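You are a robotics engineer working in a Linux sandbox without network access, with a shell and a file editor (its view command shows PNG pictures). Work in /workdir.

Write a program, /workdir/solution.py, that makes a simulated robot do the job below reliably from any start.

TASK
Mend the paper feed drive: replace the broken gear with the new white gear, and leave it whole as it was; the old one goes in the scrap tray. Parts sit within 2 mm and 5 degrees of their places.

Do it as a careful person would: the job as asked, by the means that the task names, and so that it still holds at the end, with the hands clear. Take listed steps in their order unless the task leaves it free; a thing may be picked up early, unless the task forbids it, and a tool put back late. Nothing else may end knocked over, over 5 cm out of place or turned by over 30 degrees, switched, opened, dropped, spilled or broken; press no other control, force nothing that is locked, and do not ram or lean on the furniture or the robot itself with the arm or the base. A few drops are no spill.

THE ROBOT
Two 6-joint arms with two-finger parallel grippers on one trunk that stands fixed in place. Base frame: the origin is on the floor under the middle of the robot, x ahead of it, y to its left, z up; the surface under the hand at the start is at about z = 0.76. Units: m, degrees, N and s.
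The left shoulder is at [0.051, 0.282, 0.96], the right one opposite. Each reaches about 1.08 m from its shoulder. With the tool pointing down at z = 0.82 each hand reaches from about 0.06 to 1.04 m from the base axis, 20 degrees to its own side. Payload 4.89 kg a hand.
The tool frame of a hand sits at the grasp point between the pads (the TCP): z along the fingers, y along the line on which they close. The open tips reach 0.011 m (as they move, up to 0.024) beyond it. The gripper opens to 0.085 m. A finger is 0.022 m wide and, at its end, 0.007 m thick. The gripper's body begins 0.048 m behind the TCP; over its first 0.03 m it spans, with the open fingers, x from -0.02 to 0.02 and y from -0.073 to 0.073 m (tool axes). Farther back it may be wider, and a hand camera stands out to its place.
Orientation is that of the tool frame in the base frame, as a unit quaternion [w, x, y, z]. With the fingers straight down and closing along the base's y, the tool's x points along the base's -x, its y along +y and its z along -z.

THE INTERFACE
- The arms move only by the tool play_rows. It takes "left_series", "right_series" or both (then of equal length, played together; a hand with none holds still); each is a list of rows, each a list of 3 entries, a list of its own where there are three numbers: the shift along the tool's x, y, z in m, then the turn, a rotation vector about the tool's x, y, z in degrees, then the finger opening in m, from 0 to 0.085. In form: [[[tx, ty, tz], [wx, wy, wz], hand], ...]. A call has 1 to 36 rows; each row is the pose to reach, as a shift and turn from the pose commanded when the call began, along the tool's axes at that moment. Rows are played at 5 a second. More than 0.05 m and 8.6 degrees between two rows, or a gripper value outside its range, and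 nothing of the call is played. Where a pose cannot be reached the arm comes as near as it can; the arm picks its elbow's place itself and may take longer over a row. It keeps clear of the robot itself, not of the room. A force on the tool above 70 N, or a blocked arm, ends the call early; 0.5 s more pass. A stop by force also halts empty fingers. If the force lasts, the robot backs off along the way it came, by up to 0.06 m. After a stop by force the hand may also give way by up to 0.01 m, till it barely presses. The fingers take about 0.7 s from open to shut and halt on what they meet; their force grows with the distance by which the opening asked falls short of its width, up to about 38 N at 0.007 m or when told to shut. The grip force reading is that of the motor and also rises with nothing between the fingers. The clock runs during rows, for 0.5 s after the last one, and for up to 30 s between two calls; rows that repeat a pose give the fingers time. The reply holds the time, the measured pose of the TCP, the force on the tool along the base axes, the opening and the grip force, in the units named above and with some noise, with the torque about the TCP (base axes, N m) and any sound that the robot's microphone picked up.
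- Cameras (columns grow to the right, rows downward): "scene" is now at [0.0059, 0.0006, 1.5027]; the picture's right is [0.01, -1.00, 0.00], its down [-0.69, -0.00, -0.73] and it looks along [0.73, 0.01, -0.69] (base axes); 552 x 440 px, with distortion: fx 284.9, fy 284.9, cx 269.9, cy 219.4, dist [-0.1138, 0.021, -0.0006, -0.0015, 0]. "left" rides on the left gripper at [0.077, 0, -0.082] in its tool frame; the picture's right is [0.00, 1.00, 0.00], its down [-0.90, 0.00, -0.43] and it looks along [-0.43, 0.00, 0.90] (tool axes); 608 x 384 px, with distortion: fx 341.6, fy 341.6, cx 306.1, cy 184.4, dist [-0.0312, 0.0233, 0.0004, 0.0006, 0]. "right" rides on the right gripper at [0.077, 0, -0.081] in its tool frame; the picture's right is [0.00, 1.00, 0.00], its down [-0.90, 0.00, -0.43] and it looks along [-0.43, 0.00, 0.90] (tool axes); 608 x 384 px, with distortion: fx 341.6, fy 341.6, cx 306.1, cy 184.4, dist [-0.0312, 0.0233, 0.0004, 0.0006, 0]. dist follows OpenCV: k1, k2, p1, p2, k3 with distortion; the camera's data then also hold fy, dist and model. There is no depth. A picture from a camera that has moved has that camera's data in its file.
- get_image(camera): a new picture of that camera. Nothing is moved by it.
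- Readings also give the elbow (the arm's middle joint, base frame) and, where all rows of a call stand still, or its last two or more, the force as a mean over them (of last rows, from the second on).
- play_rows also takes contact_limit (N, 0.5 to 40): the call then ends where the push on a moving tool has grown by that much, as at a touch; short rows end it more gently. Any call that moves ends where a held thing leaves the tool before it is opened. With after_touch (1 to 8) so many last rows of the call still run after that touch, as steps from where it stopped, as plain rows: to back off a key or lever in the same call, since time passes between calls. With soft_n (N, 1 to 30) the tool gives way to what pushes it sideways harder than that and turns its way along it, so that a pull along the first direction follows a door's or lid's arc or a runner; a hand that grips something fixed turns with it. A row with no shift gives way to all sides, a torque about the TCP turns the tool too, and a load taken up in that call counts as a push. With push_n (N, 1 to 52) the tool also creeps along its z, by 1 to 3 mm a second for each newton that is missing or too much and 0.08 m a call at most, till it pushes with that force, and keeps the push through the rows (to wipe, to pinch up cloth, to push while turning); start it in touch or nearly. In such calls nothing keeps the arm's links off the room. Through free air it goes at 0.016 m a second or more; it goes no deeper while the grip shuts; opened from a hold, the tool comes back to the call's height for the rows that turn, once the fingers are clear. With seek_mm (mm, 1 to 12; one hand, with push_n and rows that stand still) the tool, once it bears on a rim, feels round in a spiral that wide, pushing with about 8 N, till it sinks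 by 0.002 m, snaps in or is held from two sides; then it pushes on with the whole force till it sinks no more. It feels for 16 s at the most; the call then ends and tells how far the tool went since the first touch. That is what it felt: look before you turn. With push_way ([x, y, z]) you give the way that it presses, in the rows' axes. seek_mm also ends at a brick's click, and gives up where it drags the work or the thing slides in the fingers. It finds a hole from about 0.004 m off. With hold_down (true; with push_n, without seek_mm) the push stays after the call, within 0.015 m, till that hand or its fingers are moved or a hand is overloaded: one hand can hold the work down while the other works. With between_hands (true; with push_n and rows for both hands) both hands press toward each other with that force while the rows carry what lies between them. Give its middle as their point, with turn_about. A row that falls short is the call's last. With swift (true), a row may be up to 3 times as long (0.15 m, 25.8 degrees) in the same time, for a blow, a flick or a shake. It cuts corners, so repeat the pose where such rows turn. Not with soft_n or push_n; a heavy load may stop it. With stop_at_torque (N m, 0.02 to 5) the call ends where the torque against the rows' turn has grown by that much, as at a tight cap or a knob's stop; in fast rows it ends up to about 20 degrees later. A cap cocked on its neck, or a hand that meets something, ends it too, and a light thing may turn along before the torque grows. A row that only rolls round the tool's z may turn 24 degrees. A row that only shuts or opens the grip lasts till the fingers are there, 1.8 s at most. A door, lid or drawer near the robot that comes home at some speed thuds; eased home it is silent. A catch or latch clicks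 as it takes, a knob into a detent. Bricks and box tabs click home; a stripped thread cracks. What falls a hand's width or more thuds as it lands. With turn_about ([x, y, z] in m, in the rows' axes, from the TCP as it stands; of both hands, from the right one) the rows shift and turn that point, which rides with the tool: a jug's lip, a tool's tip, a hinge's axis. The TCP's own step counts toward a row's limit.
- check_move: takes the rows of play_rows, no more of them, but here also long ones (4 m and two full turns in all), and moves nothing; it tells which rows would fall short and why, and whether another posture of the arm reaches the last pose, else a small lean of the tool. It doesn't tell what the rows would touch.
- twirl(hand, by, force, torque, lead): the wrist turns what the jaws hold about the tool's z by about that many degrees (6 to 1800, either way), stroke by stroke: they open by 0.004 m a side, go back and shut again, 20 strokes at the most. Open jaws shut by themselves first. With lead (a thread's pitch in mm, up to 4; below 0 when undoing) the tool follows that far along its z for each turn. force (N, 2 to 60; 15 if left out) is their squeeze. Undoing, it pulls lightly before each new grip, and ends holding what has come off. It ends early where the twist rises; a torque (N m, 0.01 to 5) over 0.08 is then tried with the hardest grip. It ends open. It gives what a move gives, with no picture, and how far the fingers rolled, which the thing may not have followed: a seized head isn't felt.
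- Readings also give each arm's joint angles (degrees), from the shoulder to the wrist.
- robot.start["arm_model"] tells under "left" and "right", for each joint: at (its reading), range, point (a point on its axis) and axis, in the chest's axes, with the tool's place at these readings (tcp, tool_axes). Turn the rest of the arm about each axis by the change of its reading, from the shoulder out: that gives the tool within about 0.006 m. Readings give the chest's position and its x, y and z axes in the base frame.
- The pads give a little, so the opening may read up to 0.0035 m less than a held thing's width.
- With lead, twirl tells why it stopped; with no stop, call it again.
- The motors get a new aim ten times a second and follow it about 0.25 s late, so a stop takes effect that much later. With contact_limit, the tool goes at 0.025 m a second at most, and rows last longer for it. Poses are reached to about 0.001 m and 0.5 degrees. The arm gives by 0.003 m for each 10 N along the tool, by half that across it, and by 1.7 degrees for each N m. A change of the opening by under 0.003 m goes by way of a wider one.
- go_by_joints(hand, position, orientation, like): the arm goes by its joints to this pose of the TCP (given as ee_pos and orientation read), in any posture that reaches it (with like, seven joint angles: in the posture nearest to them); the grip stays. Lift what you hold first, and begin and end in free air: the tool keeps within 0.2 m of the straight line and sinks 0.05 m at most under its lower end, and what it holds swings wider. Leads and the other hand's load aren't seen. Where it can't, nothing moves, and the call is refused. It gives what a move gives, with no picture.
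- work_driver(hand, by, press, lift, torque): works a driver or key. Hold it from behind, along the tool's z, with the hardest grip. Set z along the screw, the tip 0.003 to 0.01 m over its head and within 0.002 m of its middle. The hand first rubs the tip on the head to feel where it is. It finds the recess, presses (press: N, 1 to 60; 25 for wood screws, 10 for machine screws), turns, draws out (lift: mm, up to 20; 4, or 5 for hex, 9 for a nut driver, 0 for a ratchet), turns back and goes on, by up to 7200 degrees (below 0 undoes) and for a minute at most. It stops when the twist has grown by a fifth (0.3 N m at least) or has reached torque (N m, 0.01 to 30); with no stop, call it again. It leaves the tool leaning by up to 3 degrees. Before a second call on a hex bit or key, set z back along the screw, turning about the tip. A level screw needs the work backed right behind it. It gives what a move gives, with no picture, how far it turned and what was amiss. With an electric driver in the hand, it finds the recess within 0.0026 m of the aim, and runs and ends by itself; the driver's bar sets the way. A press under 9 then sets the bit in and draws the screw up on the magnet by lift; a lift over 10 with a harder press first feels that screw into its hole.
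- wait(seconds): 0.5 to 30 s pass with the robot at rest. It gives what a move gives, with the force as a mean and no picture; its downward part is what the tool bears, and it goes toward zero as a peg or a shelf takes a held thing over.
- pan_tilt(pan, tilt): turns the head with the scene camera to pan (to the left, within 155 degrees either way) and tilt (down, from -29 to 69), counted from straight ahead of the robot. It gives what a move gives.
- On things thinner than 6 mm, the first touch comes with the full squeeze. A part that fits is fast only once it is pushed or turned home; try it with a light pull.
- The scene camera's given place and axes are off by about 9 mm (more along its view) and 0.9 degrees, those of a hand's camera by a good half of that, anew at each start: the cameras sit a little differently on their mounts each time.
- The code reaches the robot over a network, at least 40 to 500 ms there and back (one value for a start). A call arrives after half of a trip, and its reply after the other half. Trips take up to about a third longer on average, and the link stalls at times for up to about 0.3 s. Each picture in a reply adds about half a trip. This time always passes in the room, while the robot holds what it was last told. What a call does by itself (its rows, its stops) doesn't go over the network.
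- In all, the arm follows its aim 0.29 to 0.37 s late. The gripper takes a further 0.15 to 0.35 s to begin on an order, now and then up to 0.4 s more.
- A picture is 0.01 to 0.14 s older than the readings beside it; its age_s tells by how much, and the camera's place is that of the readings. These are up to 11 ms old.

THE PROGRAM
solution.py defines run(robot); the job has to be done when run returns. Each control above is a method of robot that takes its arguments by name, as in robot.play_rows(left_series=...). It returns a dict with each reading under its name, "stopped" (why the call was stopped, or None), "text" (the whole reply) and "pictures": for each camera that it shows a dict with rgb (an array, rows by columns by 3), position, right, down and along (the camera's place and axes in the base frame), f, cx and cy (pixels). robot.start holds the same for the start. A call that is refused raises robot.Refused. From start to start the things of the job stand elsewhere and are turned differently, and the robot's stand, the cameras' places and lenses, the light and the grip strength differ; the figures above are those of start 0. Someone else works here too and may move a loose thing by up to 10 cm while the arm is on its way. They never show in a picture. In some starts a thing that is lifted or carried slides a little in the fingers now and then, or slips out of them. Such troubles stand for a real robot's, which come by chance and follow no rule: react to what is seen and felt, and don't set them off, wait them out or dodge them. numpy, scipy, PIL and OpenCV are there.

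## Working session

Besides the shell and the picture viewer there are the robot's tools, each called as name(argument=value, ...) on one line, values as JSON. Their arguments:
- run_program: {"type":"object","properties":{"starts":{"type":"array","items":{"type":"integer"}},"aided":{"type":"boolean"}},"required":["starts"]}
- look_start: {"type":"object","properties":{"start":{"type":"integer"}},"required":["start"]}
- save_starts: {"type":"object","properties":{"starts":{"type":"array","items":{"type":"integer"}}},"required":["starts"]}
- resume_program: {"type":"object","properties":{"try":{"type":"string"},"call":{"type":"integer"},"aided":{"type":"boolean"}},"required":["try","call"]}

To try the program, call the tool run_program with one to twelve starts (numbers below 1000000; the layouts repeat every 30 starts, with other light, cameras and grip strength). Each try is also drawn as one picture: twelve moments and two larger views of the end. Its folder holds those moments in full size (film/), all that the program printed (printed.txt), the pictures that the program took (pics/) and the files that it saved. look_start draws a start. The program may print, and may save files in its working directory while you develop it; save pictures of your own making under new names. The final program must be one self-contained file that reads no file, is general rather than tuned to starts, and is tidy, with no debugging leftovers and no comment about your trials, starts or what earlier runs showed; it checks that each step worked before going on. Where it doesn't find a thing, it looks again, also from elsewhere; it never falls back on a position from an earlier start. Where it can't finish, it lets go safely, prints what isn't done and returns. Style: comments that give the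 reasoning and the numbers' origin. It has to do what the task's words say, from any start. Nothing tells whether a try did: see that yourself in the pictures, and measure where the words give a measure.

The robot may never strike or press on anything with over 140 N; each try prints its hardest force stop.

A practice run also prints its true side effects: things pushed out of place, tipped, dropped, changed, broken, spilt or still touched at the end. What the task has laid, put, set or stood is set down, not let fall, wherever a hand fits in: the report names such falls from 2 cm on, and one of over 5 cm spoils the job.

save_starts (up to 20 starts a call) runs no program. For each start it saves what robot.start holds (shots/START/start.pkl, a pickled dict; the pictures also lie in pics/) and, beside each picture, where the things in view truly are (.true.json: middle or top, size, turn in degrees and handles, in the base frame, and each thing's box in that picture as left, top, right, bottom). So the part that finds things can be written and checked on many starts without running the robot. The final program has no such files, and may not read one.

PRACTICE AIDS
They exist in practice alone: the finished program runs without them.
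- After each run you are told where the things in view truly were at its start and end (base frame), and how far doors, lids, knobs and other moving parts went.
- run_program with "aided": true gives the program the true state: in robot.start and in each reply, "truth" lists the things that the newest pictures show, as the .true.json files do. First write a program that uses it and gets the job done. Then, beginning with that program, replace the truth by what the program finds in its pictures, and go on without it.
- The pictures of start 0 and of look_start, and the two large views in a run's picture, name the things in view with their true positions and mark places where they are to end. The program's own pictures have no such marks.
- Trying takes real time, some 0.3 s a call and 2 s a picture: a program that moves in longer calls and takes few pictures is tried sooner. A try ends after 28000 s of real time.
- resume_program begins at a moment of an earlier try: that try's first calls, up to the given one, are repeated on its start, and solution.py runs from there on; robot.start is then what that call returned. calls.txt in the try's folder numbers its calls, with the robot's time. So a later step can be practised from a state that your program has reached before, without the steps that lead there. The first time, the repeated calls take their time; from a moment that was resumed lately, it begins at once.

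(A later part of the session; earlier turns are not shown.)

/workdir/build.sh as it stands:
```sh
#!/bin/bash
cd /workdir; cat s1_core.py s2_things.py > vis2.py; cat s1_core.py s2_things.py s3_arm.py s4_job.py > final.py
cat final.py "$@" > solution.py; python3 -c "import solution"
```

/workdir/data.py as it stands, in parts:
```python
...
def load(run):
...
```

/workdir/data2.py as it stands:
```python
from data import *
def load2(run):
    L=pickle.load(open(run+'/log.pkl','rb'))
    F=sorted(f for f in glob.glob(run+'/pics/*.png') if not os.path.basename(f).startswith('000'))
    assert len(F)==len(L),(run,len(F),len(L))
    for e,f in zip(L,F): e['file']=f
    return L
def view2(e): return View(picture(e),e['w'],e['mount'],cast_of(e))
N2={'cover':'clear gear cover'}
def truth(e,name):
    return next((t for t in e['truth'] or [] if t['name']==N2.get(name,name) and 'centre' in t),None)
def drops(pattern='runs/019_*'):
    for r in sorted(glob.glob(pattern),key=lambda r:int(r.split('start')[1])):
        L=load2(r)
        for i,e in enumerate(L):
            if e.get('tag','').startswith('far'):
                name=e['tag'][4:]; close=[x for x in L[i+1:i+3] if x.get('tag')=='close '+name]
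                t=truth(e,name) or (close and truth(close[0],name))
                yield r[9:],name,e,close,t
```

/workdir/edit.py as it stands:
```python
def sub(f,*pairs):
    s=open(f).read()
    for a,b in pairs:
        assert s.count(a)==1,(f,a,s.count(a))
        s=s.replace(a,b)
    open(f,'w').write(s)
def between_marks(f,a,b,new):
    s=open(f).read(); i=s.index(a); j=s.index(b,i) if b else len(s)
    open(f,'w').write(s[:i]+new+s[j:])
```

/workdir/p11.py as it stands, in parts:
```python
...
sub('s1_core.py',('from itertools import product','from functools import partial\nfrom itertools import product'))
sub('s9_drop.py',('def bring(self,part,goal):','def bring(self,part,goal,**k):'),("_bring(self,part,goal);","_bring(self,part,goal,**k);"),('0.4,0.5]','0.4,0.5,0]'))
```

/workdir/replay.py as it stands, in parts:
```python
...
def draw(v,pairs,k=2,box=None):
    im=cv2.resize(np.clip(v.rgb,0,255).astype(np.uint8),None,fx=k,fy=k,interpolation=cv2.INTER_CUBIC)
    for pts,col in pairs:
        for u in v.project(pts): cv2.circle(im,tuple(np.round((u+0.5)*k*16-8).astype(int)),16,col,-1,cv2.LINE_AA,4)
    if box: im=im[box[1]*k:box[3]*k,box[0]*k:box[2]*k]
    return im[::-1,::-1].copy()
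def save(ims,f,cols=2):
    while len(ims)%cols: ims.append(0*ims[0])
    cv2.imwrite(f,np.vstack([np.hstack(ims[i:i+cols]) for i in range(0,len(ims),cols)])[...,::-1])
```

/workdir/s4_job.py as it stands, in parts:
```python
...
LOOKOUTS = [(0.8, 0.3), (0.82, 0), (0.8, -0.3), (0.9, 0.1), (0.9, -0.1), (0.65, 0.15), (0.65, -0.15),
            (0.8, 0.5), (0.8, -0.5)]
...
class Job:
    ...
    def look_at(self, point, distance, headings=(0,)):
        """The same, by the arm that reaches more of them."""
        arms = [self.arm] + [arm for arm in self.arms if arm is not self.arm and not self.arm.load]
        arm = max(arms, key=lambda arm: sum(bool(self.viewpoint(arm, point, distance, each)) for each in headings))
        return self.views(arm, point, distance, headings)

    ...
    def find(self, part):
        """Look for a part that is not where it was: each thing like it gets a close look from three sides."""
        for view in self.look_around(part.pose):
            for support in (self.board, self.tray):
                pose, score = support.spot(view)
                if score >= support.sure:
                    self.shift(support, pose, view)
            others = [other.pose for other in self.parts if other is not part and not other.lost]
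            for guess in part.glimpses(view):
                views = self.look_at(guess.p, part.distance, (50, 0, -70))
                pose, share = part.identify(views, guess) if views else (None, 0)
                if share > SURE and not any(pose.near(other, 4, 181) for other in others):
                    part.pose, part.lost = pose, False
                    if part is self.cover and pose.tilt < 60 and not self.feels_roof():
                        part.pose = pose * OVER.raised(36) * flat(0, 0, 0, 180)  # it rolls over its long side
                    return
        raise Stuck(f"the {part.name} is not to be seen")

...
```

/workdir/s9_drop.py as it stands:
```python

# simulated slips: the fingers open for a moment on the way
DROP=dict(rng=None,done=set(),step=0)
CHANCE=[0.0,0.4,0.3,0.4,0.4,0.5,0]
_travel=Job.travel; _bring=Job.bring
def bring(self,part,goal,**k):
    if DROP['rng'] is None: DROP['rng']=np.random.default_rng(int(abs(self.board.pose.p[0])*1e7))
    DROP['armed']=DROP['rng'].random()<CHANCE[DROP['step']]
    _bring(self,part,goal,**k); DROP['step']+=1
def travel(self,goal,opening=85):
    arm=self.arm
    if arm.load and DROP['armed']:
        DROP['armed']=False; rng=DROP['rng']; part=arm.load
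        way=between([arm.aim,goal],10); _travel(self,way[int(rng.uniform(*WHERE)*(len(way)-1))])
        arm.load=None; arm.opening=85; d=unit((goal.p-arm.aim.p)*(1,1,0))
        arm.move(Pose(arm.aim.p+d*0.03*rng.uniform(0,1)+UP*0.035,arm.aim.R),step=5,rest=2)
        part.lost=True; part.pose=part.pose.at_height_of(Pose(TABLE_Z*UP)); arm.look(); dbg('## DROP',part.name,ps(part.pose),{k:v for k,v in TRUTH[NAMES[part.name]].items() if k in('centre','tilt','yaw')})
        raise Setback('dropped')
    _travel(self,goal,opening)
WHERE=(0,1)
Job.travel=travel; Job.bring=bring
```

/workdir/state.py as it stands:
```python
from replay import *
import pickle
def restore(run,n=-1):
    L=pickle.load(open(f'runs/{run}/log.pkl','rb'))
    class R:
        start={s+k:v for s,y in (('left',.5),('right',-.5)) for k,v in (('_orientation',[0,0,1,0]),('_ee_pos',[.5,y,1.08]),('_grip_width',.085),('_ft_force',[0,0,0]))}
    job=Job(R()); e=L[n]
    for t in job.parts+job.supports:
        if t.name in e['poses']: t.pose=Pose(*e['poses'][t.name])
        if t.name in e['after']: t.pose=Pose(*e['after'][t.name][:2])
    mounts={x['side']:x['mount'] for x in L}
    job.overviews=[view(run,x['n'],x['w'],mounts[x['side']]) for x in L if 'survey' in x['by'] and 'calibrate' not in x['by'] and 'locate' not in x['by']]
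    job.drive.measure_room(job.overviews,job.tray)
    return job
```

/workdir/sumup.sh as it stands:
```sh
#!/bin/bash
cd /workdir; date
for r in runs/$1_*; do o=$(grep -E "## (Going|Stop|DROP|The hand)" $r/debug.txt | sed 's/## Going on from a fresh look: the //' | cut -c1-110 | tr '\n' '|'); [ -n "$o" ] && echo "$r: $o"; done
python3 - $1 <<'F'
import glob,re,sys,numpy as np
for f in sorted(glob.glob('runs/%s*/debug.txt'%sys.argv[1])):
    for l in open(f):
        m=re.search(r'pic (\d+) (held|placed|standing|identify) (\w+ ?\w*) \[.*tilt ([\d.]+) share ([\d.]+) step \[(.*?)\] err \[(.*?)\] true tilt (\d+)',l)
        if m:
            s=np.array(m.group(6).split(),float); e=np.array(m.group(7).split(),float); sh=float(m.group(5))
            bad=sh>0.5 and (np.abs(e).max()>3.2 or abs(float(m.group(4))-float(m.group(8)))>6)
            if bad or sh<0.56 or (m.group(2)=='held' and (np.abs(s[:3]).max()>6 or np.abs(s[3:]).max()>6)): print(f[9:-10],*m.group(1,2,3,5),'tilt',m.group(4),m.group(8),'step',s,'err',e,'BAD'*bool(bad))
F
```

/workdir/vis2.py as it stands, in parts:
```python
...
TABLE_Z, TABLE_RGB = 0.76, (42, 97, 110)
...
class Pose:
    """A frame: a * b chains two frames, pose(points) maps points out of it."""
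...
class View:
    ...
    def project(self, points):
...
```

View /workdir/pics/z1.png

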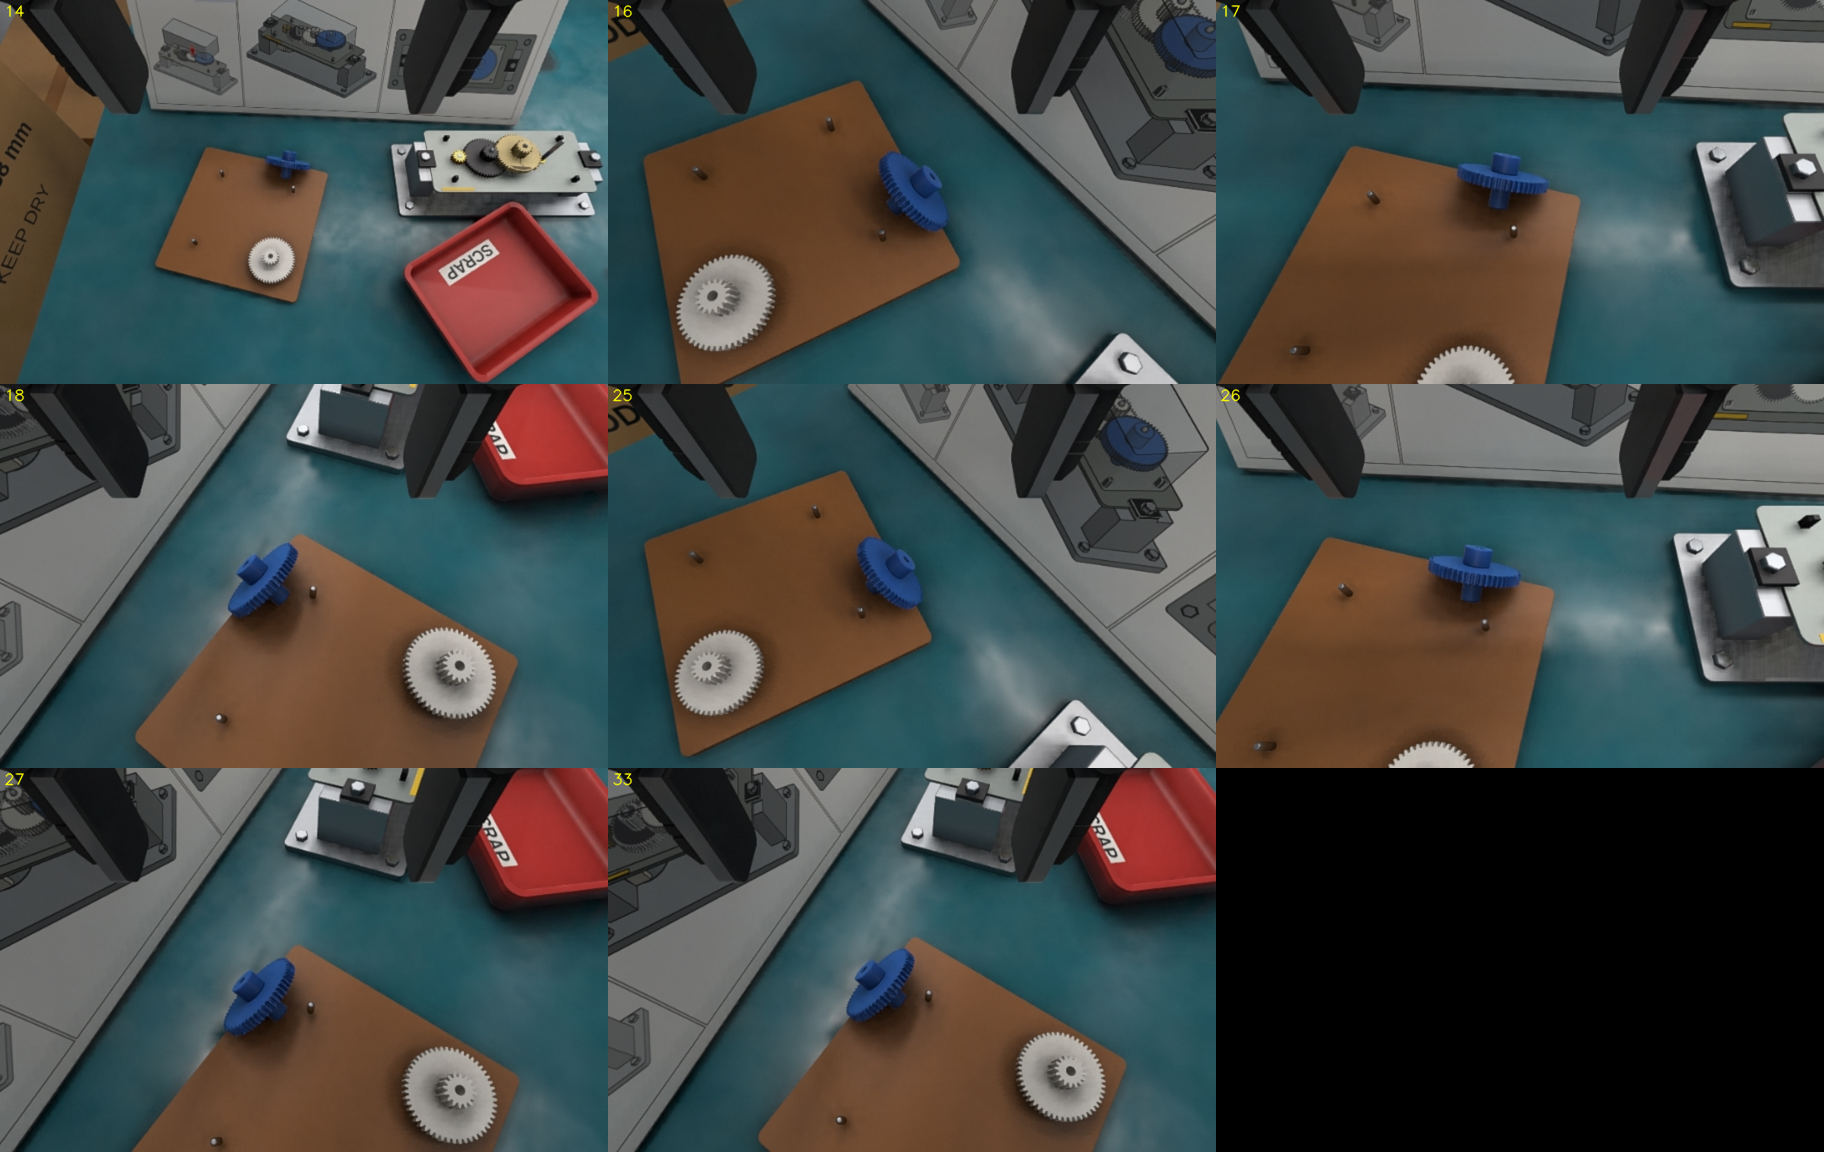

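```bash
cd /workdir && cat > p21.py <<'E'
from edit import *
sub('s4_job.py',
('''each thing like it gets a close look from three sides."""''','''each thing like it gets a close look from all round."""'''),
('''part.distance, (50, 0, -70))''','''part.distance, (125, 50, 0, -70, -125))'''))
E
python3 p21.py && cat > mkresume.py <<'E'
"""mkresume.py RUN picture step lost : state as it was at that picture"""
import pickle,sys,numpy as np
run,n,step,lost=sys.argv[1],int(sys.argv[2]),int(sys.argv[3]),sys.argv[4]
L=pickle.load(open(f'runs/{run}/log.pkl','rb')); e=L[n-1]
poses={k:(p.tolist(),R.tolist()) for k,(p,R) in e['poses'].items()}
mounts={x['side']:(x['mount'].tolist()) for x in L}
casts={x['side']:x['cast'].tolist() for x in L if x['cast'] is not None}
from state import restore
room=restore(run).drive.room.tolist()
open('s9_state.py','w').write(f'''
POSES={poses}
MOUNTS={mounts}
CASTS={casts}
def steps(self):
    def state():
        for t in self.parts+self.supports: t.pose=Pose(*POSES[t.name])
        for a in self.arms: a.mount=np.array(MOUNTS[a.side]); a.cast=np.array(CASTS[a.side],np.float32)
        self.arm=self.arms[{int(e['side']=='right')}]; self.part=self.{lost}; self.part.lost=True; self.drive.room=np.array({room})
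        self.overviews=[v for p in LOOKOUTS[:3] for v in self.look_at(np.array([*p,TABLE_Z]),0.5)]
    return [("state",state)]+_steps(self)[{step}:]
_steps=Job.steps; Job.steps=steps
''')
E
./build.sh && python3 mkresume.py 044_start189 14 2 blue && ./build.sh s9_debug.py s9_state.py && sed -n 42,46p runs/044_start189/calls.txt
```

```text
42 98.2 s play_rows
43 102.5 s play_rows
44 106.8 s play_rows
45 107.1 s get_image
46 111.0 s play_rows
```

resume_program(try="044_start189", call=44, aided=true)

```text
start 189: the program ran to its end; ended at 330 s after 93 calls; force stops 0; side effects: none; picture: runs/045_start189/film.png
truly, at the start (base frame, m): black gear middle [0.84, 0.043, 0.81], turned -90.0 degrees; white gear middle [0.75, 0.242, 0.777], turned -104.0 degrees; blue gear middle [0.84, -0.012, 0.816], turned -90.0 degrees; clear gear cover middle [0.84, 0.02, 0.82], turned -90.0 degrees; broken gear middle [0.84, 0.016, 0.814], turned -90.0 degrees; scrap tray top [0.728, 0.047, 0.767], turned 120.0 degrees; scrap tray middle [0.728, 0.047, 0.775], turned 120.0 degrees; gear peg board middle [0.797, 0.27, 0.768], turned -104.0 degrees
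truly, at the end (base frame, m): black gear middle [0.84, 0.043, 0.81], turned -90.0 degrees; white gear middle [0.84, 0.016, 0.814], turned -104.0 degrees; blue gear middle [0.84, -0.012, 0.816], turned -73.0 degrees; clear gear cover middle [0.84, 0.02, 0.82], turned -90.0 degrees; broken gear middle [0.726, 0.045, 0.778], turned -90.0 degrees; scrap tray top [0.728, 0.047, 0.767], turned 120.0 degrees
```

```bash
cd /workdir && grep -E "pic|##|PLAN" runs/045_start189/debug.txt | head -24 | cut -c1-200
```

```text
## Done: state.
  pic 4 glimpses blue gear [[1012.0, 178.0, 795.0], [840.0, 230.0, 795.0]] [0.849, 0.23, 0.778] 0.1s
  pic 5 identify blue gear [1043.4  198.3  811.0] yaw 3.5 tilt 28.0 share 0.00 step [220.5 -25.2  51.4  14.9  23.6   0.3] err [199.7 -35.0  44.9] true tilt 54 yaw 8.0 1.6s
  pic 10 identify blue gear [837.5 232.0 769.1] yaw 10.0 tilt 53.8 share 0.92 step [14.7  7.8  9.1 12.7 52.2  1.0] err [-0.9 -0.5 -0.9] true tilt 54 yaw 8.0 5.0s
PLAN blue gear none 0.8s
PLAN blue gear left h-14 Stand lean-14 roll-1 rho40 [-8.9  2.4 26.6] w44/57 2.2s
  pic 11 standing blue gear [837.5 232.0 769.1] yaw 10.0 tilt 53.8 share 1.00 step [0.0 0.0 0.0 0.0 0.0 0.0] err [-0.9 -0.5 -0.9] true tilt 54 yaw 8.0 0.0s
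  pic 12 held blue gear [ 825.4 -239.1  806.5] yaw -74.9 tilt 3.7 share 0.00 step [ 4.4 -1.6  2.5 -1.1  3.3 -0.1] err [-0.1 -5.8  1.0] true tilt 2 yaw -57.0 0.5s
  pic 13 placed blue gear [ 826.5 -233.5  760.9] yaw -74.8 tilt 0.4 share 0.61 step [-1.2  0.7  2.1 -0.0 -0.6  0.0] err [0.5 1.5 1.4] true tilt 0 yaw -57.0 0.2s
## Done: take the blue gear off.
PLAN broken gear left h-90 Goal lean0 roll0 rho0 [-0.0  0.0 23.9] w39/52 0.2s
  pic 14 standing broken gear [840.3  16.1 803.0] yaw -0.2 tilt 0.0 share 0.75 step [-0.3 -0.2 -0.0  0.0  0.0  0.0] err [0.3 0.1 0.0] true tilt 0 yaw 0.0 0.2s
  pic 15 held broken gear [728.4  47.1 809.9] yaw -1.5 tilt 1.7 share 0.78 step [ 0.9  1.9  1.9  1.2 -1.3  0.0] err [0.2 0.9 1.9] true tilt 1 yaw -1.0 0.4s
  pic 15 refine scrap tray [727.8  46.3 764.0] yaw -150.3 tilt 0.0 [-1.7 -0.5  0.0  0.0  0.0  0.8] err [-0.2 -0.7] true tilt 2 yaw 210.0
  pic 16 placed broken gear [727.4  45.4 767.1] yaw -0.5 tilt 2.1 share 0.92 step [-0.7 -1.3 -2.5  0.9 -2.0 -0.0] err [1.0 0.3 0.1] true tilt 2 yaw 0.0 0.2s
## Done: scrap the broken gear.
PLAN white gear left h-90 Goal lean0 roll0 rho0 [-0.0  0.0 23.9] w39/52 0.2s
  pic 17 standing white gear [751.0 242.3 766.0] yaw -14.7 tilt 0.0 share 0.99 step [ 2.6 -0.4  0.0  0.0  0.0  0.0] err [1.0 0.3 0.0] true tilt 0 yaw -14.0 0.2s
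  pic 18 held white gear [840.4  16.7 847.9] yaw -15.2 tilt 0.8 share 0.86 step [ 0.8  0.4  1.0  0.8 -0.7  0.0] err [0.3 0.6 0.9] true tilt 0 yaw -14.0 0.4s
  pic 19 placed white gear [840.1  15.8 802.7] yaw -15.2 tilt 0.3 share 0.87 step [-0.1 -0.7 -0.8 -0.1  0.1 -0.0] err [ 0.1 -0.2 -0.3] true tilt 0 yaw -14.0 0.2s
## Done: fit the white gear.
PLAN blue gear right h15 Goal lean0 roll0 rho0 [-0.0 -0.0 23.2] w44/57 1.4s
  pic 20 standing blue gear [ 826.2 -234.7  760.0] yaw -74.8 tilt 0.0 share 0.93 step [ 1.0 -0.6  0.0  0.0  0.0  0.0] err [0.2 0.3 0.5] true tilt 0 yaw -57.0 0.2s
  pic 21 held blue gear [838.2 -12.3 848.7] yaw -0.4 tilt 4.2 share 0.89 step [-1.0 -0.7  1.4 -0.3  4.2  0.0] err [ 0.2 -0.2  1.1] true tilt 4 yaw 17.0 0.4s
```

```bash
cd /workdir && python3 - <<'E'
from edit import *
sub('s9_drop.py',
("CHANCE=[0.0,0.4,0.3,0.4,0.4,0.5,0]","CHANCE=[0.25,0.6,0.35,0.6,0.5,0.2,0]"),
("_travel(self,way[int(rng.uniform(*WHERE)*(len(way)-1))])","_travel(self,Pose(np.r_[rng.normal(0,0.003,2),0])*way[int(np.clip(rng.uniform(*WHERE),0,1)*(len(way)-1))])"),
("WHERE=(0,1)","WHERE=(-0.5,1.5)"))
E
./build.sh s9_debug.py s9_drop.py; sed -i 's/cut -c1-110/sed -E "s#\\[[^]]*\\] yaw [-0-9.]+ tilt [0-9.]+ ##; s#.(centre|yaw).: ##g; s#\\#\\# ##" | grep -v "dropped" | cut -c1-80/' sumup.sh
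```

```text
(no output)
```

run_program(starts=[199,200,201,202,203,204,205,206,207,208], aided=true)

```text
start 199: the program ran to its end; ended at 408 s after 172 calls; force stops 0; side effects: none; picture: runs/046_start199/film.png
truly, at the start (base frame, m): black gear middle [0.79, 0.043, 0.81], turned -90.0 degrees; white gear middle [0.651, 0.242, 0.777], turned -107.0 degrees; blue gear middle [0.79, -0.012, 0.816], turned -90.0 degrees; clear gear cover middle [0.79, 0.02, 0.82], turned -90.0 degrees; broken gear middle [0.79, 0.016, 0.814], turned -90.0 degrees; scrap tray top [0.685, -0.056, 0.764], turned 103.0 degrees; gear peg board middle [0.698, 0.267, 0.768], turned -107.0 degrees; scrap tray middle [0.685, -0.056, 0.772], turned 103.0 degrees; printer module middle [0.908, -0.319, 0.779], turned 88.0 degrees; small module board middle [0.927, -0.319, 0.786], turned 88.0 degrees
truly, at the end (base frame, m): black gear middle [0.79, 0.043, 0.81], turned -90.0 degrees; white gear middle [0.79, 0.016, 0.814], turned -94.0 degrees; blue gear middle [0.79, -0.012, 0.816], turned -89.0 degrees; clear gear cover middle [0.79, 0.02, 0.82], turned -90.0 degrees; broken gear middle [0.684, -0.056, 0.775], turned -93.0 degrees; scrap tray top [0.685, -0.056, 0.764], turned 103.0 degrees; gear peg board middle [0.699, 0.266, 0.768], turned -107.0 degrees

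start 200: the program ran to its end; ended at 327 s after 153 calls; force stops 0; side effects: none; picture: runs/046_start200/film.png
truly, at the start (base frame, m): black gear middle [0.74, 0.093, 0.81], turned -90.0 degrees; white gear middle [0.636, 0.294, 0.777], turned -73.0 degrees; blue gear middle [0.74, 0.038, 0.816], turned -90.0 degrees; clear gear cover middle [0.74, 0.07, 0.82], turned -90.0 degrees; broken gear middle [0.74, 0.066, 0.814], turned -90.0 degrees; scrap tray top [0.725, -0.165, 0.764], turned -86.0 degrees; gear peg board middle [0.661, 0.341, 0.768], turned -73.0 degrees; scrap tray middle [0.725, -0.165, 0.772], turned -86.0 degrees; leaflet middle [0.922, 0.167, 0.893], turned -82.0 degrees
truly, at the end (base frame, m): black gear middle [0.74, 0.093, 0.81], turned -90.0 degrees; white gear middle [0.74, 0.066, 0.814], turned -75.0 degrees; blue gear middle [0.74, 0.037, 0.816], turned 26.0 degrees; clear gear cover middle [0.74, 0.07, 0.82], turned -90.0 degrees; broken gear middle [0.724, -0.163, 0.775], turned -86.0 degrees; scrap tray top [0.725, -0.165, 0.764], turned -86.0 degrees; gear peg board middle [0.66, 0.341, 0.768], turned -73.0 degrees

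start 201: the program ran to its end; ended at 867 s after 306 calls; force stops 0; side effects: none; picture: runs/046_start201/film.png
truly, at the start (base frame, m): black gear middle [0.74, -0.007, 0.81], turned -90.0 degrees; white gear middle [0.649, 0.192, 0.777], turned -79.0 degrees; blue gear middle [0.74, -0.062, 0.816], turned -90.0 degrees; clear gear cover middle [0.74, -0.03, 0.82], turned -90.0 degrees; broken gear middle [0.74, -0.034, 0.814], turned -90.0 degrees; scrap tray top [0.665, -0.252, 0.764], turned -61.0 degrees; scrap tray middle [0.665, -0.252, 0.772], turned -61.0 degrees; gear peg board middle [0.679, 0.236, 0.768], turned -79.0 degrees
truly, at the end (base frame, m): black gear middle [0.74, -0.007, 0.81], turned -90.0 degrees; white gear middle [0.74, -0.033, 0.814], turned -78.0 degrees; blue gear middle [0.74, -0.062, 0.816], turned -148.0 degrees; clear gear cover middle [0.74, -0.03, 0.82], turned -90.0 degrees; broken gear middle [0.66, -0.254, 0.775], turned -90.0 degrees; scrap tray top [0.665, -0.252, 0.764], turned -61.0 degrees; scrap tray middle [0.665, -0.252, 0.772], turned -61.0 degrees; gear peg board middle [0.679, 0.236, 0.768], turned -79.0 degrees

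start 202: the program ran to its end; ended at 569 s after 220 calls; force stops 0; side effects: none; picture: runs/046_start202/film.png
truly, at the start (base frame, m): black gear middle [0.79, -0.007, 0.81], turned -90.0 degrees; white gear middle [0.674, 0.129, 0.777], turned -96.0 degrees; blue gear middle [0.79, -0.062, 0.816], turned -90.0 degrees; clear gear cover middle [0.79, -0.03, 0.82], turned -90.0 degrees; broken gear middle [0.79, -0.034, 0.814], turned -90.0 degrees; scrap tray top [0.726, -0.234, 0.764], turned -61.0 degrees; gear peg board middle [0.716, 0.163, 0.768], turned -96.0 degrees; leaflet middle [0.976, 0.175, 0.893], turned -81.0 degrees; scrap tray middle [0.726, -0.234, 0.772], turned -61.0 degrees
truly, at the end (base frame, m): black gear middle [0.79, -0.007, 0.81], turned -90.0 degrees; white gear middle [0.674, 0.129, 0.777], turned -96.0 degrees; blue gear middle [0.859, 0.175, 0.774], turned 25.0 degrees; clear gear cover middle [0.671, -0.029, 0.778], turned -90.0 degrees; broken gear middle [0.79, -0.034, 0.814], turned -90.0 degrees; scrap tray top [0.726, -0.234, 0.764], turned -61.0 degrees
Stopping, because the blue gear is not to be seen. Not done: take the blue gear off, scrap the broken gear, fit the white gear, refit the blue gear, refit the cover, check the scrap tray.

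start 203: the program ran to its end; ended at 578 s after 260 calls; force stops 0; side effects: none; picture: runs/046_start203/film.png
truly, at the start (base frame, m): black gear middle [0.89, -0.057, 0.81], turned -90.0 degrees; white gear middle [0.758, 0.107, 0.777], turned -99.0 degrees; blue gear middle [0.89, -0.112, 0.816], turned -90.0 degrees; clear gear cover middle [0.89, -0.08, 0.82], turned -90.0 degrees; broken gear middle [0.89, -0.084, 0.814], turned -90.0 degrees; scrap tray top [0.878, -0.343, 0.764], turned -94.0 degrees; scrap tray middle [0.878, -0.343, 0.772], turned -94.0 degrees; gear peg board middle [0.801, 0.138, 0.768], turned -99.0 degrees
truly, at the end (base frame, m): black gear middle [0.89, -0.057, 0.81], turned -89.0 degrees; white gear middle [0.89, -0.084, 0.814], turned -81.0 degrees; blue gear middle [0.89, -0.113, 0.817], turned 161.0 degrees; clear gear cover middle [0.89, -0.08, 0.82], turned -90.0 degrees; broken gear middle [0.88, -0.343, 0.775], turned -83.0 degrees; scrap tray top [0.878, -0.343, 0.764], turned -94.0 degrees

start 204: the program ran to its end; ended at 663 s after 280 calls; force stops 0; side effects: none; picture: runs/046_start204/film.png
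truly, at the start (base frame, m): black gear middle [0.79, -0.007, 0.81], turned -90.0 degrees; white gear middle [0.698, 0.126, 0.777], turned -51.0 degrees; blue gear middle [0.79, -0.062, 0.816], turned -90.0 degrees; clear gear cover middle [0.79, -0.03, 0.82], turned -90.0 degrees; broken gear middle [0.79, -0.034, 0.814], turned -90.0 degrees; scrap tray top [0.676, -0.235, 0.764], turned -104.0 degrees; scrap tray middle [0.676, -0.235, 0.772], turned -104.0 degrees; gear peg board middle [0.704, 0.18, 0.768], turned -51.0 degrees; leaflet middle [0.949, 0.084, 0.893], turned -86.0 degrees
truly, at the end (base frame, m): black gear middle [0.79, -0.007, 0.81], turned -90.0 degrees; white gear middle [0.79, -0.034, 0.814], turned 149.0 degrees; blue gear middle [0.79, -0.063, 0.816], turned -101.0 degrees; clear gear cover middle [0.79, -0.03, 0.82], turned -90.0 degrees; broken gear middle [0.676, -0.234, 0.775], turned -89.0 degrees; scrap tray top [0.676, -0.235, 0.764], turned -104.0 degrees; scrap tray middle [0.676, -0.235, 0.772], turned -104.0 degrees

start 205: the program ran to its end; ended at 593 s after 220 calls; force stops 0; side effects: none; picture: runs/046_start205/film.png
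truly, at the start (base frame, m): black gear middle [0.84, 0.093, 0.81], turned -90.0 degrees; white gear middle [0.726, 0.302, 0.777], turned -113.0 degrees; blue gear middle [0.84, 0.038, 0.816], turned -90.0 degrees; clear gear cover middle [0.84, 0.07, 0.82], turned -90.0 degrees; broken gear middle [0.84, 0.066, 0.814], turned -90.0 degrees; scrap tray top [0.736, 0.066, 0.767], turned -22.0 degrees; gear peg board middle [0.775, 0.323, 0.768], turned -113.0 degrees; scrap tray middle [0.736, 0.066, 0.775], turned -22.0 degrees; leaflet middle [1.024, 0.233, 0.893], turned -85.0 degrees
truly, at the end (base frame, m): black gear middle [0.84, 0.093, 0.81], turned -90.0 degrees; white gear middle [0.84, 0.066, 0.814], turned -106.0 degrees; blue gear middle [0.84, 0.038, 0.817], turned -84.0 degrees; clear gear cover middle [0.84, 0.07, 0.82], turned -90.0 degrees; broken gear middle [0.734, 0.066, 0.778], turned -88.0 degrees; scrap tray top [0.736, 0.066, 0.767], turned -22.0 degrees

start 206: the program ran to its end; ended at 606 s after 215 calls; force stops 0; side effects: none; picture: runs/046_start206/film.png
truly, at the start (base frame, m): black gear middle [0.84, 0.043, 0.81], turned -90.0 degrees; white gear middle [0.768, 0.211, 0.777], turned -88.0 degrees; blue gear middle [0.84, -0.012, 0.816], turned -90.0 degrees; clear gear cover middle [0.84, 0.02, 0.82], turned -90.0 degrees; broken gear middle [0.84, 0.016, 0.814], turned -90.0 degrees; scrap tray top [0.769, -0.177, 0.764], turned -87.0 degrees; scrap tray middle [0.769, -0.177, 0.772], turned -87.0 degrees; gear peg board middle [0.805, 0.25, 0.768], turned -88.0 degrees; printer module middle [0.958, -0.319, 0.779], turned 88.0 degrees; small module board middle [0.977, -0.319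, 0.786], turned 88.0 degrees; printer module middle [0.959, -0.399, 0.779], turned 88.0 degrees; small module board middle [0.978, -0.4, 0.786], turned 88.0 degrees; printer module middle [1.026, -0.32, 0.779], turned 89.0 degrees; small module board middle [1.045, -0.321, 0.786], turned 89.0 degrees
truly, at the end (base frame, m): black gear middle [0.84, 0.043, 0.81], turned -91.0 degrees; white gear middle [0.84, 0.016, 0.814], turned -179.0 degrees; blue gear middle [0.84, -0.013, 0.816], turned -87.0 degrees; clear gear cover middle [0.84, 0.02, 0.82], turned -90.0 degrees; broken gear middle [0.769, -0.177, 0.775], turned -86.0 degrees; scrap tray top [0.769, -0.177, 0.764], turned -87.0 degrees

start 207: the program ran to its end; ended at 783 s after 299 calls; force stops 0; side effects: none; picture: runs/046_start207/film.png
truly, at the start (base frame, m): black gear middle [0.84, -0.057, 0.81], turned -90.0 degrees; white gear middle [0.707, 0.052, 0.777], turned -76.0 degrees; blue gear middle [0.84, -0.112, 0.816], turned -90.0 degrees; clear gear cover middle [0.84, -0.08, 0.82], turned -90.0 degrees; broken gear middle [0.84, -0.084, 0.814], turned -90.0 degrees; scrap tray top [0.781, -0.371, 0.764], turned -123.0 degrees; scrap tray middle [0.781, -0.371, 0.772], turned -123.0 degrees; gear peg board middle [0.734, 0.098, 0.768], turned -76.0 degrees; printer module middle [0.958, -0.419, 0.779], turned 88.0 degrees; small module board middle [0.977, -0.419, 0.786], turned 88.0 degrees; printer module middle [0.959, -0.499, 0.779], turned 88.0 degrees
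truly, at the end (base frame, m): black gear middle [0.84, -0.057, 0.81], turned -90.0 degrees; white gear middle [0.84, -0.084, 0.814], turned -72.0 degrees; blue gear middle [0.84, -0.112, 0.816], turned -163.0 degrees; clear gear cover middle [0.84, -0.08, 0.82], turned -90.0 degrees; broken gear middle [0.779, -0.37, 0.775], turned -105.0 degrees; scrap tray top [0.781, -0.371, 0.764], turned -123.0 degrees; scrap tray middle [0.781, -0.371, 0.772], turned -123.0 degrees

start 208: the program ran to its end; ended at 247 s after 123 calls; force stops 0; side effects: none; picture: runs/046_start208/film.png
truly, at the start (base frame, m): black gear middle [0.79, -0.007, 0.81], turned -90.0 degrees; white gear middle [0.682, 0.181, 0.777], turned -104.0 degrees; blue gear middle [0.79, -0.062, 0.816], turned -90.0 degrees; clear gear cover middle [0.79, -0.03, 0.82], turned -90.0 degrees; broken gear middle [0.79, -0.034, 0.814], turned -90.0 degrees; scrap tray top [0.828, -0.216, 0.764], turned -68.0 degrees; gear peg board middle [0.728, 0.208, 0.768], turned -104.0 degrees; scrap tray middle [0.828, -0.216, 0.772], turned -68.0 degrees
truly, at the end (base frame, m): black gear middle [0.79, -0.007, 0.81], turned -90.0 degrees; white gear middle [0.79, -0.034, 0.814], turned -102.0 degrees; blue gear middle [0.79, -0.063, 0.816], turned -90.0 degrees; clear gear cover middle [0.79, -0.03, 0.82], turned -90.0 degrees; broken gear middle [0.827, -0.217, 0.775], turned -83.0 degrees; scrap tray top [0.828, -0.216, 0.764], turned -68.0 degrees
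```

```bash
cd /workdir && ./sumup.sh 046 | grep -E "^runs|UTC|BAD" | cut -c1-420
```

```text
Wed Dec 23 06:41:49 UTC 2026
runs/046_start199: DROP white gear {[0.638, 0.224, 0.778], -91.0, 'tilt': 33}|DROP cover {[0.78, -0.15, 0.778], -89.0, 'tilt': 0}|cover did not go home.|
runs/046_start200: DROP blue gear {[0.661, 0.134, 0.773], -166.0, 'tilt': 180}|white gear has moved.|DROP blue gear {[0.628, -0.273, 0.774], 29.0, 'tilt': 38}|
runs/046_start201: DROP blue gear {[0.619, 0.335, 0.773], 112.0, 'tilt': 180}|DROP broken gear {[0.671, -0.214, 0.775], -90.0, 'tilt': 0}|fingers did not get round the blue gear.|DROP blue gear {[0.607, 0.112, 0.773], 109.0, 'tilt': 180}|DROP cover {[0.738, -0.036, 0.823], -88.0, 'tilt': 3}|
runs/046_start202: DROP blue gear {[0.859, 0.175, 0.774], 25.0, 'tilt': 37}|Stopping, because the blue gear is not to be seen. Not done: take the blue gear |
runs/046_start203: DROP blue gear {[0.84, 0.035, 0.773], 102.0, 'tilt': 180}|DROP broken gear {[0.889, -0.345, 0.775], -94.0, 'tilt': 0}|DROP white gear {[0.765, 0.103, 0.778], -82.0, 'tilt': 18}|DROP blue gear {[0.836, -0.169, 0.774], 171.0, 'tilt': 179}|cover has moved.|
runs/046_start204: DROP blue gear {[0.639, 0.191, 0.779], -94.0, 'tilt': 0}|DROP white gear {[0.723, -0.048, 0.772], -103.0, 'tilt': 143}|blue gear has moved.|DROP blue gear {[0.684, 0.128, 0.779], -101.0, 'tilt': 0}|DROP cover {[0.666, -0.025, 0.778], -90.0, 'tilt': 180}|cover has moved.|
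runs/046_start205: DROP blue gear {[0.811, 0.209, 0.773], -84.0, 'tilt': 0}|DROP broken gear {[0.733, 0.066, 0.778], -97.0, 'tilt': 3}|broken gear has moved.|broken gear has moved.|broken gear has moved.|broken gear has moved.|broken gear has moved.|blue gear has moved.|
runs/046_start206: cover slipped out of the fingers.|DROP blue gear {[0.842, 0.154, 0.773], -87.0, 'tilt': 0}|DROP broken gear {[0.775, -0.176, 0.775], -88.0, 'tilt': 0}|DROP white gear {[0.82, 0.042, 0.819], -80.0, 'tilt': 43}|DROP cover {[0.702, 0.02, 0.778], -92.0, 'tilt': 180}|
runs/046_start207: DROP cover {[0.721, -0.082, 0.778], -90.0, 'tilt': 0}|blue gear slipped out of the fingers.|DROP blue gear {[0.786, -0.086, 0.773], -17.0, 'tilt': 180}|DROP blue gear {[0.92, 0.205, 0.774], -67.0, 'tilt': 37}|blue gear slipped out of the fingers.|
start200 24 placed blue gear 0.99 tilt 179.7 175 step [-0.7 -0.9  1.3  0.4 -0.2 -0. ] err [ -1.3   0.7 -44.2] BAD
start200 26 held broken gear 0.82 tilt 0.5 0 step [ 0.6 -0.2  1.  -0.3 -0.4 -0. ] err [ -15.2 -230.3    4. ] BAD
start200 27 placed broken gear 0.90 tilt 0.5 0 step [-0.1  0.4 -0.1 -0.   0.7 -0. ] err [ -15.2 -229.7  -38.4] BAD
start200 30 held white gear 0.85 tilt 1.1 0 step [ 0.2 -0.7  1.6 -0.3  0.9  0. ] err [ 103.9 -230.    81.5] BAD
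start200 31 placed white gear 0.91 tilt 0.5 0 step [0.7 0.1 0.2 0.3 0.4 0. ] err [ 104.6 -228.6   37.8] BAD
start200 32 standing blue gear 1.00 tilt 179.7 175 step [0. 0. 0. 0. 0. 0.] err [ -1.3   0.7 -44.2] BAD
start201 31 held broken gear 0.54 tilt 7.7 1 step [ 5.4  1.2 -4.7 -1.8 -7.3  0.2] err [ 3.9  1.4 -5. ] BAD
start201 36 standing blue gear 1.00 tilt 179.7 180 step [0. 0. 0. 0. 0. 0.] err [-39.  -29.7   0.3] BAD
start203 41 held broken gear 0.58 tilt 3.8 0 step [-2.7 -1.3  4.5  0.4  3.7  0. ] err [-1.9 -1.9  4.5] BAD
start203 64 placed blue gear 0.98 tilt 179.8 179 step [ 0.1 -0.3  0.4 -0.1  0.  -0. ] err [  0.4   0.1 -43.6] BAD
start203 65 standing blue gear 1.00 tilt 179.8 179 step [0. 0. 0. 0. 0. 0.] err [  0.4   0.1 -43.6] BAD
start203 66 held blue gear 0.61 tilt 70.2 70 step [-1.8  3.5 -0.8  1.7 -2.5  0. ] err [-0.5  2.   3.7] BAD
start204 43 placed white gear 0.99 tilt 179.8 179 step [ 0.7  0.1 -0.8  0.2 -0.3 -0. ] err [  0.2  -2.1 -43.9] BAD
start204 44 standing white gear 1.00 tilt 179.8 179 step [0. 0. 0. 0. 0. 0.] err [  0.2  -2.1 -43.9] BAD
start204 75 identify cover 0.73 tilt 0.0 180 step [-63.3  -0.2   0.1  -0.1   0.1  -0.1] err [-0.5 -0.6  0. ] BAD
start204 82 identify cover 0.69 tilt 0.7 180 step [-24.2  61.5   0.2  -0.6   0.4  -0.2] err [-24.   61.2   0.2] BAD
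start204 83 standing cover 0.67 tilt 179.4 180 step [ 0.  -0.7  0.2 -0.3  0.1  0. ] err [-24.1  60.6  -0. ] BAD
start206 57 identify cover 0.67 tilt 0.0 180 step [-79.7   4.3  -0.2   0.   -0.2  -1.7] err [-0.8  0.3  0. ] BAD
```

```bash
cd /workdir && grep -E "pic|##|PLAN" runs/046_start202/debug.txt | sed -n '8,22p' | cut -c1-170; echo; grep -E "pic|##|PLAN" runs/046_start205/debug.txt | grep -A14 "DROP broken" | cut -c1-170
```

```text
## DROP blue gear [756.5 121.0 760.0] yaw -5.1 tilt 0.2 {'centre': [0.859, 0.175, 0.774], 'yaw': 25.0, 'tilt': 37}
## Going on from a fresh look: dropped.
  pic 16 glimpses blue gear [[846.0, 174.0, 795.0], [754.0, 118.0, 795.0], [970.0, 6.0, 795.0]] [0.859, 0.175, 0.774] 0.1s
  pic 21 identify blue gear [861.9 164.5 759.0] yaw -8.5 tilt 37.8 share 0.00 step [100.5  55.2  -1.3 -35.2  13.9   1.5] err [ 6.6 -3.1 -4.4] true tilt 37 yaw 115.0 4.8s
  pic 26 identify blue gear [748.8  92.1 765.2] yaw -42.1 tilt 89.3 share 0.00 step [ -4.9 -27.9   5.2 -62.8  63.9  12.7] err [-101.0  -73.1   -8.7] true tilt 37 yaw 115.
  pic 27 identify blue gear [992.8  15.3 812.3] yaw -3.8 tilt 42.0 share 0.00 step [245.6 -80.2  51.6 -18.8  37.8   8.1] err [ 142.0 -155.8   48.3] true tilt 37 yaw 115.0
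  pic 28 glimpses blue gear [[837.0, 191.0, 795.0], [757.0, 115.0, 795.0]] [0.859, 0.175, 0.774] 0.0s
  pic 33 identify blue gear [865.2 168.5 762.9] yaw -1.8 tilt 19.8 share 0.00 step [102.4  61.6   2.6 -19.7   2.6   3.7] err [ 7.0 -2.0  1.6] true tilt 37 yaw 115.0 4.8s
  pic 38 identify blue gear [748.3  93.0 767.5] yaw -33.5 tilt 85.5 share 0.00 step [ -7.5 -23.6   7.6 -62.3  59.1  14.7] err [-102.2  -71.6   -5.4] true tilt 37 yaw 115.
  pic 39 glimpses blue gear [[844.0, 166.0, 795.0], [964.0, 18.0, 795.0], [756.0, 122.0, 795.0]] [0.859, 0.175, 0.774] 0.0s
  pic 44 identify blue gear [865.1 167.3 764.6] yaw 2.6 tilt 29.5 share 0.00 step [100.1  58.9   4.3 -27.7  -9.9   7.5] err [ 4.2 -1.4  2.4] true tilt 37 yaw 115.0 4.3s
  pic 45 identify blue gear [983.6  56.7 816.9] yaw -4.4 tilt 41.8 share 0.00 step [231.4 -36.4  56.2 -16.7  38.5   8.2] err [ 133.0 -115.1   53.0] true tilt 37 yaw 115.0
  pic 50 identify blue gear [776.3 111.8 757.2] yaw -25.5 tilt 66.5 share 0.00 step [ 18.8  -7.0  -2.9  45.5 -48.4   5.3] err [-92.3 -71.0 -11.4] true tilt 37 yaw 115.0 4
  pic 51 glimpses blue gear [] [0.859, 0.175, 0.774] 0.0s
  pic 52 glimpses blue gear [[852.0, 170.0, 795.0], [952.0, 10.0, 795.0], [756.0, 122.0, 795.0]] [0.859, 0.175, 0.774] 0.0s

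## DROP broken gear [732.9  66.6 760.0] yaw -7.3 tilt 0.0 {'centre': [0.733, 0.066, 0.778], 'yaw': -97.0, 'tilt': 3}
## Going on from a fresh look: dropped.
  pic 26 glimpses broken gear [[726.0, 65.0, 795.0]] [0.733, 0.066, 0.778] 0.1s
  pic 31 identify broken gear [733.1  64.8 768.0] yaw -0.0 tilt 3.0 share 0.90 step [-0.7 -3.6  8.0 -0.6 -3.0  6.9] err [-0.5 -1.1  1.0] true tilt 3 yaw -7.0 4.0s
PLAN broken gear left h-90 Goal lean1 roll3 rho0 [-0.0  0.0 23.9] w39/52 0.2s
  pic 32 standing broken gear [733.6  66.8 769.1] yaw -0.1 tilt 1.4 share 0.43 step [ 0.5  2.0  1.1 -0.6  3.2 -0.0] err [0.6 1.0 2.1] true tilt 3 yaw -7.0 0.2s
## Going on from a fresh look: the broken gear has moved.
  pic 33 glimpses broken gear [[724.0, 64.0, 795.0]] [0.733, 0.066, 0.778] 0.1s
  pic 38 identify broken gear [732.4  65.5 767.6] yaw -0.1 tilt 2.0 share 0.87 step [-0.3  1.0 -0.4  0.7  0.9 -0.3] err [-0.9 -0.5  0.6] true tilt 3 yaw -7.0 4.3s
PLAN broken gear left h-75 Goal lean1 roll2 rho0 [-0.0  0.0 23.9] w39/52 0.2s
  pic 39 standing broken gear [732.8  66.0 768.0] yaw -0.3 tilt 4.3 share 0.48 step [ 0.4  0.4  0.4 -3.2  4.8 -0.1] err [0.3 0.6 1.0] true tilt 3 yaw -7.0 0.2s
## Going on from a fresh look: the broken gear has moved.
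  pic 40 glimpses broken gear [[724.0, 64.0, 795.0]] [0.733, 0.066, 0.778] 0.0s
  pic 45 identify broken gear [733.0  65.3 767.3] yaw -0.0 tilt 2.9 share 0.85 step [ 0.4 -0.2 -0.3 -0.5 -0.8  0.3] err [-0.5 -0.6  0.2] true tilt 3 yaw -7.0 4.3s
PLAN broken gear left h-90 Goal lean1 roll3 rho0 [-0.0  0.0 23.9] w39/52 0.2s
```

```bash
cd /workdir && cat > crop.py <<'E'
from data2 import *
from replay import save,draw
import sys
ims=[]
for a in sys.argv[1:]:
    run,name,*ns=a.split(':'); L=load2(glob.glob('runs/'+run.replace('/','_start'))[0]); name=name.replace('_',' ')
    for n in ns:
        e=L[int(n)-1]; v=view2(e); t=next(truth(x,name) for x in L[int(n)-1::-1] if truth(x,name))
        u=np.clip(v.project(np.array(t['centre'])).astype(int),70,(538,314)); ims.append(draw(v,[],2,(u[0]-70,u[1]-70,u[0]+70,u[1]+70)))
save(ims,'pics/z1.png',5)
E
python3 crop.py 046/202:blue_gear:17:18:19:20:21 046/205:broken_gear:31:32:39 042/168:broken_gear:18 043/182:broken_gear:17
```

```text
(no output)
```

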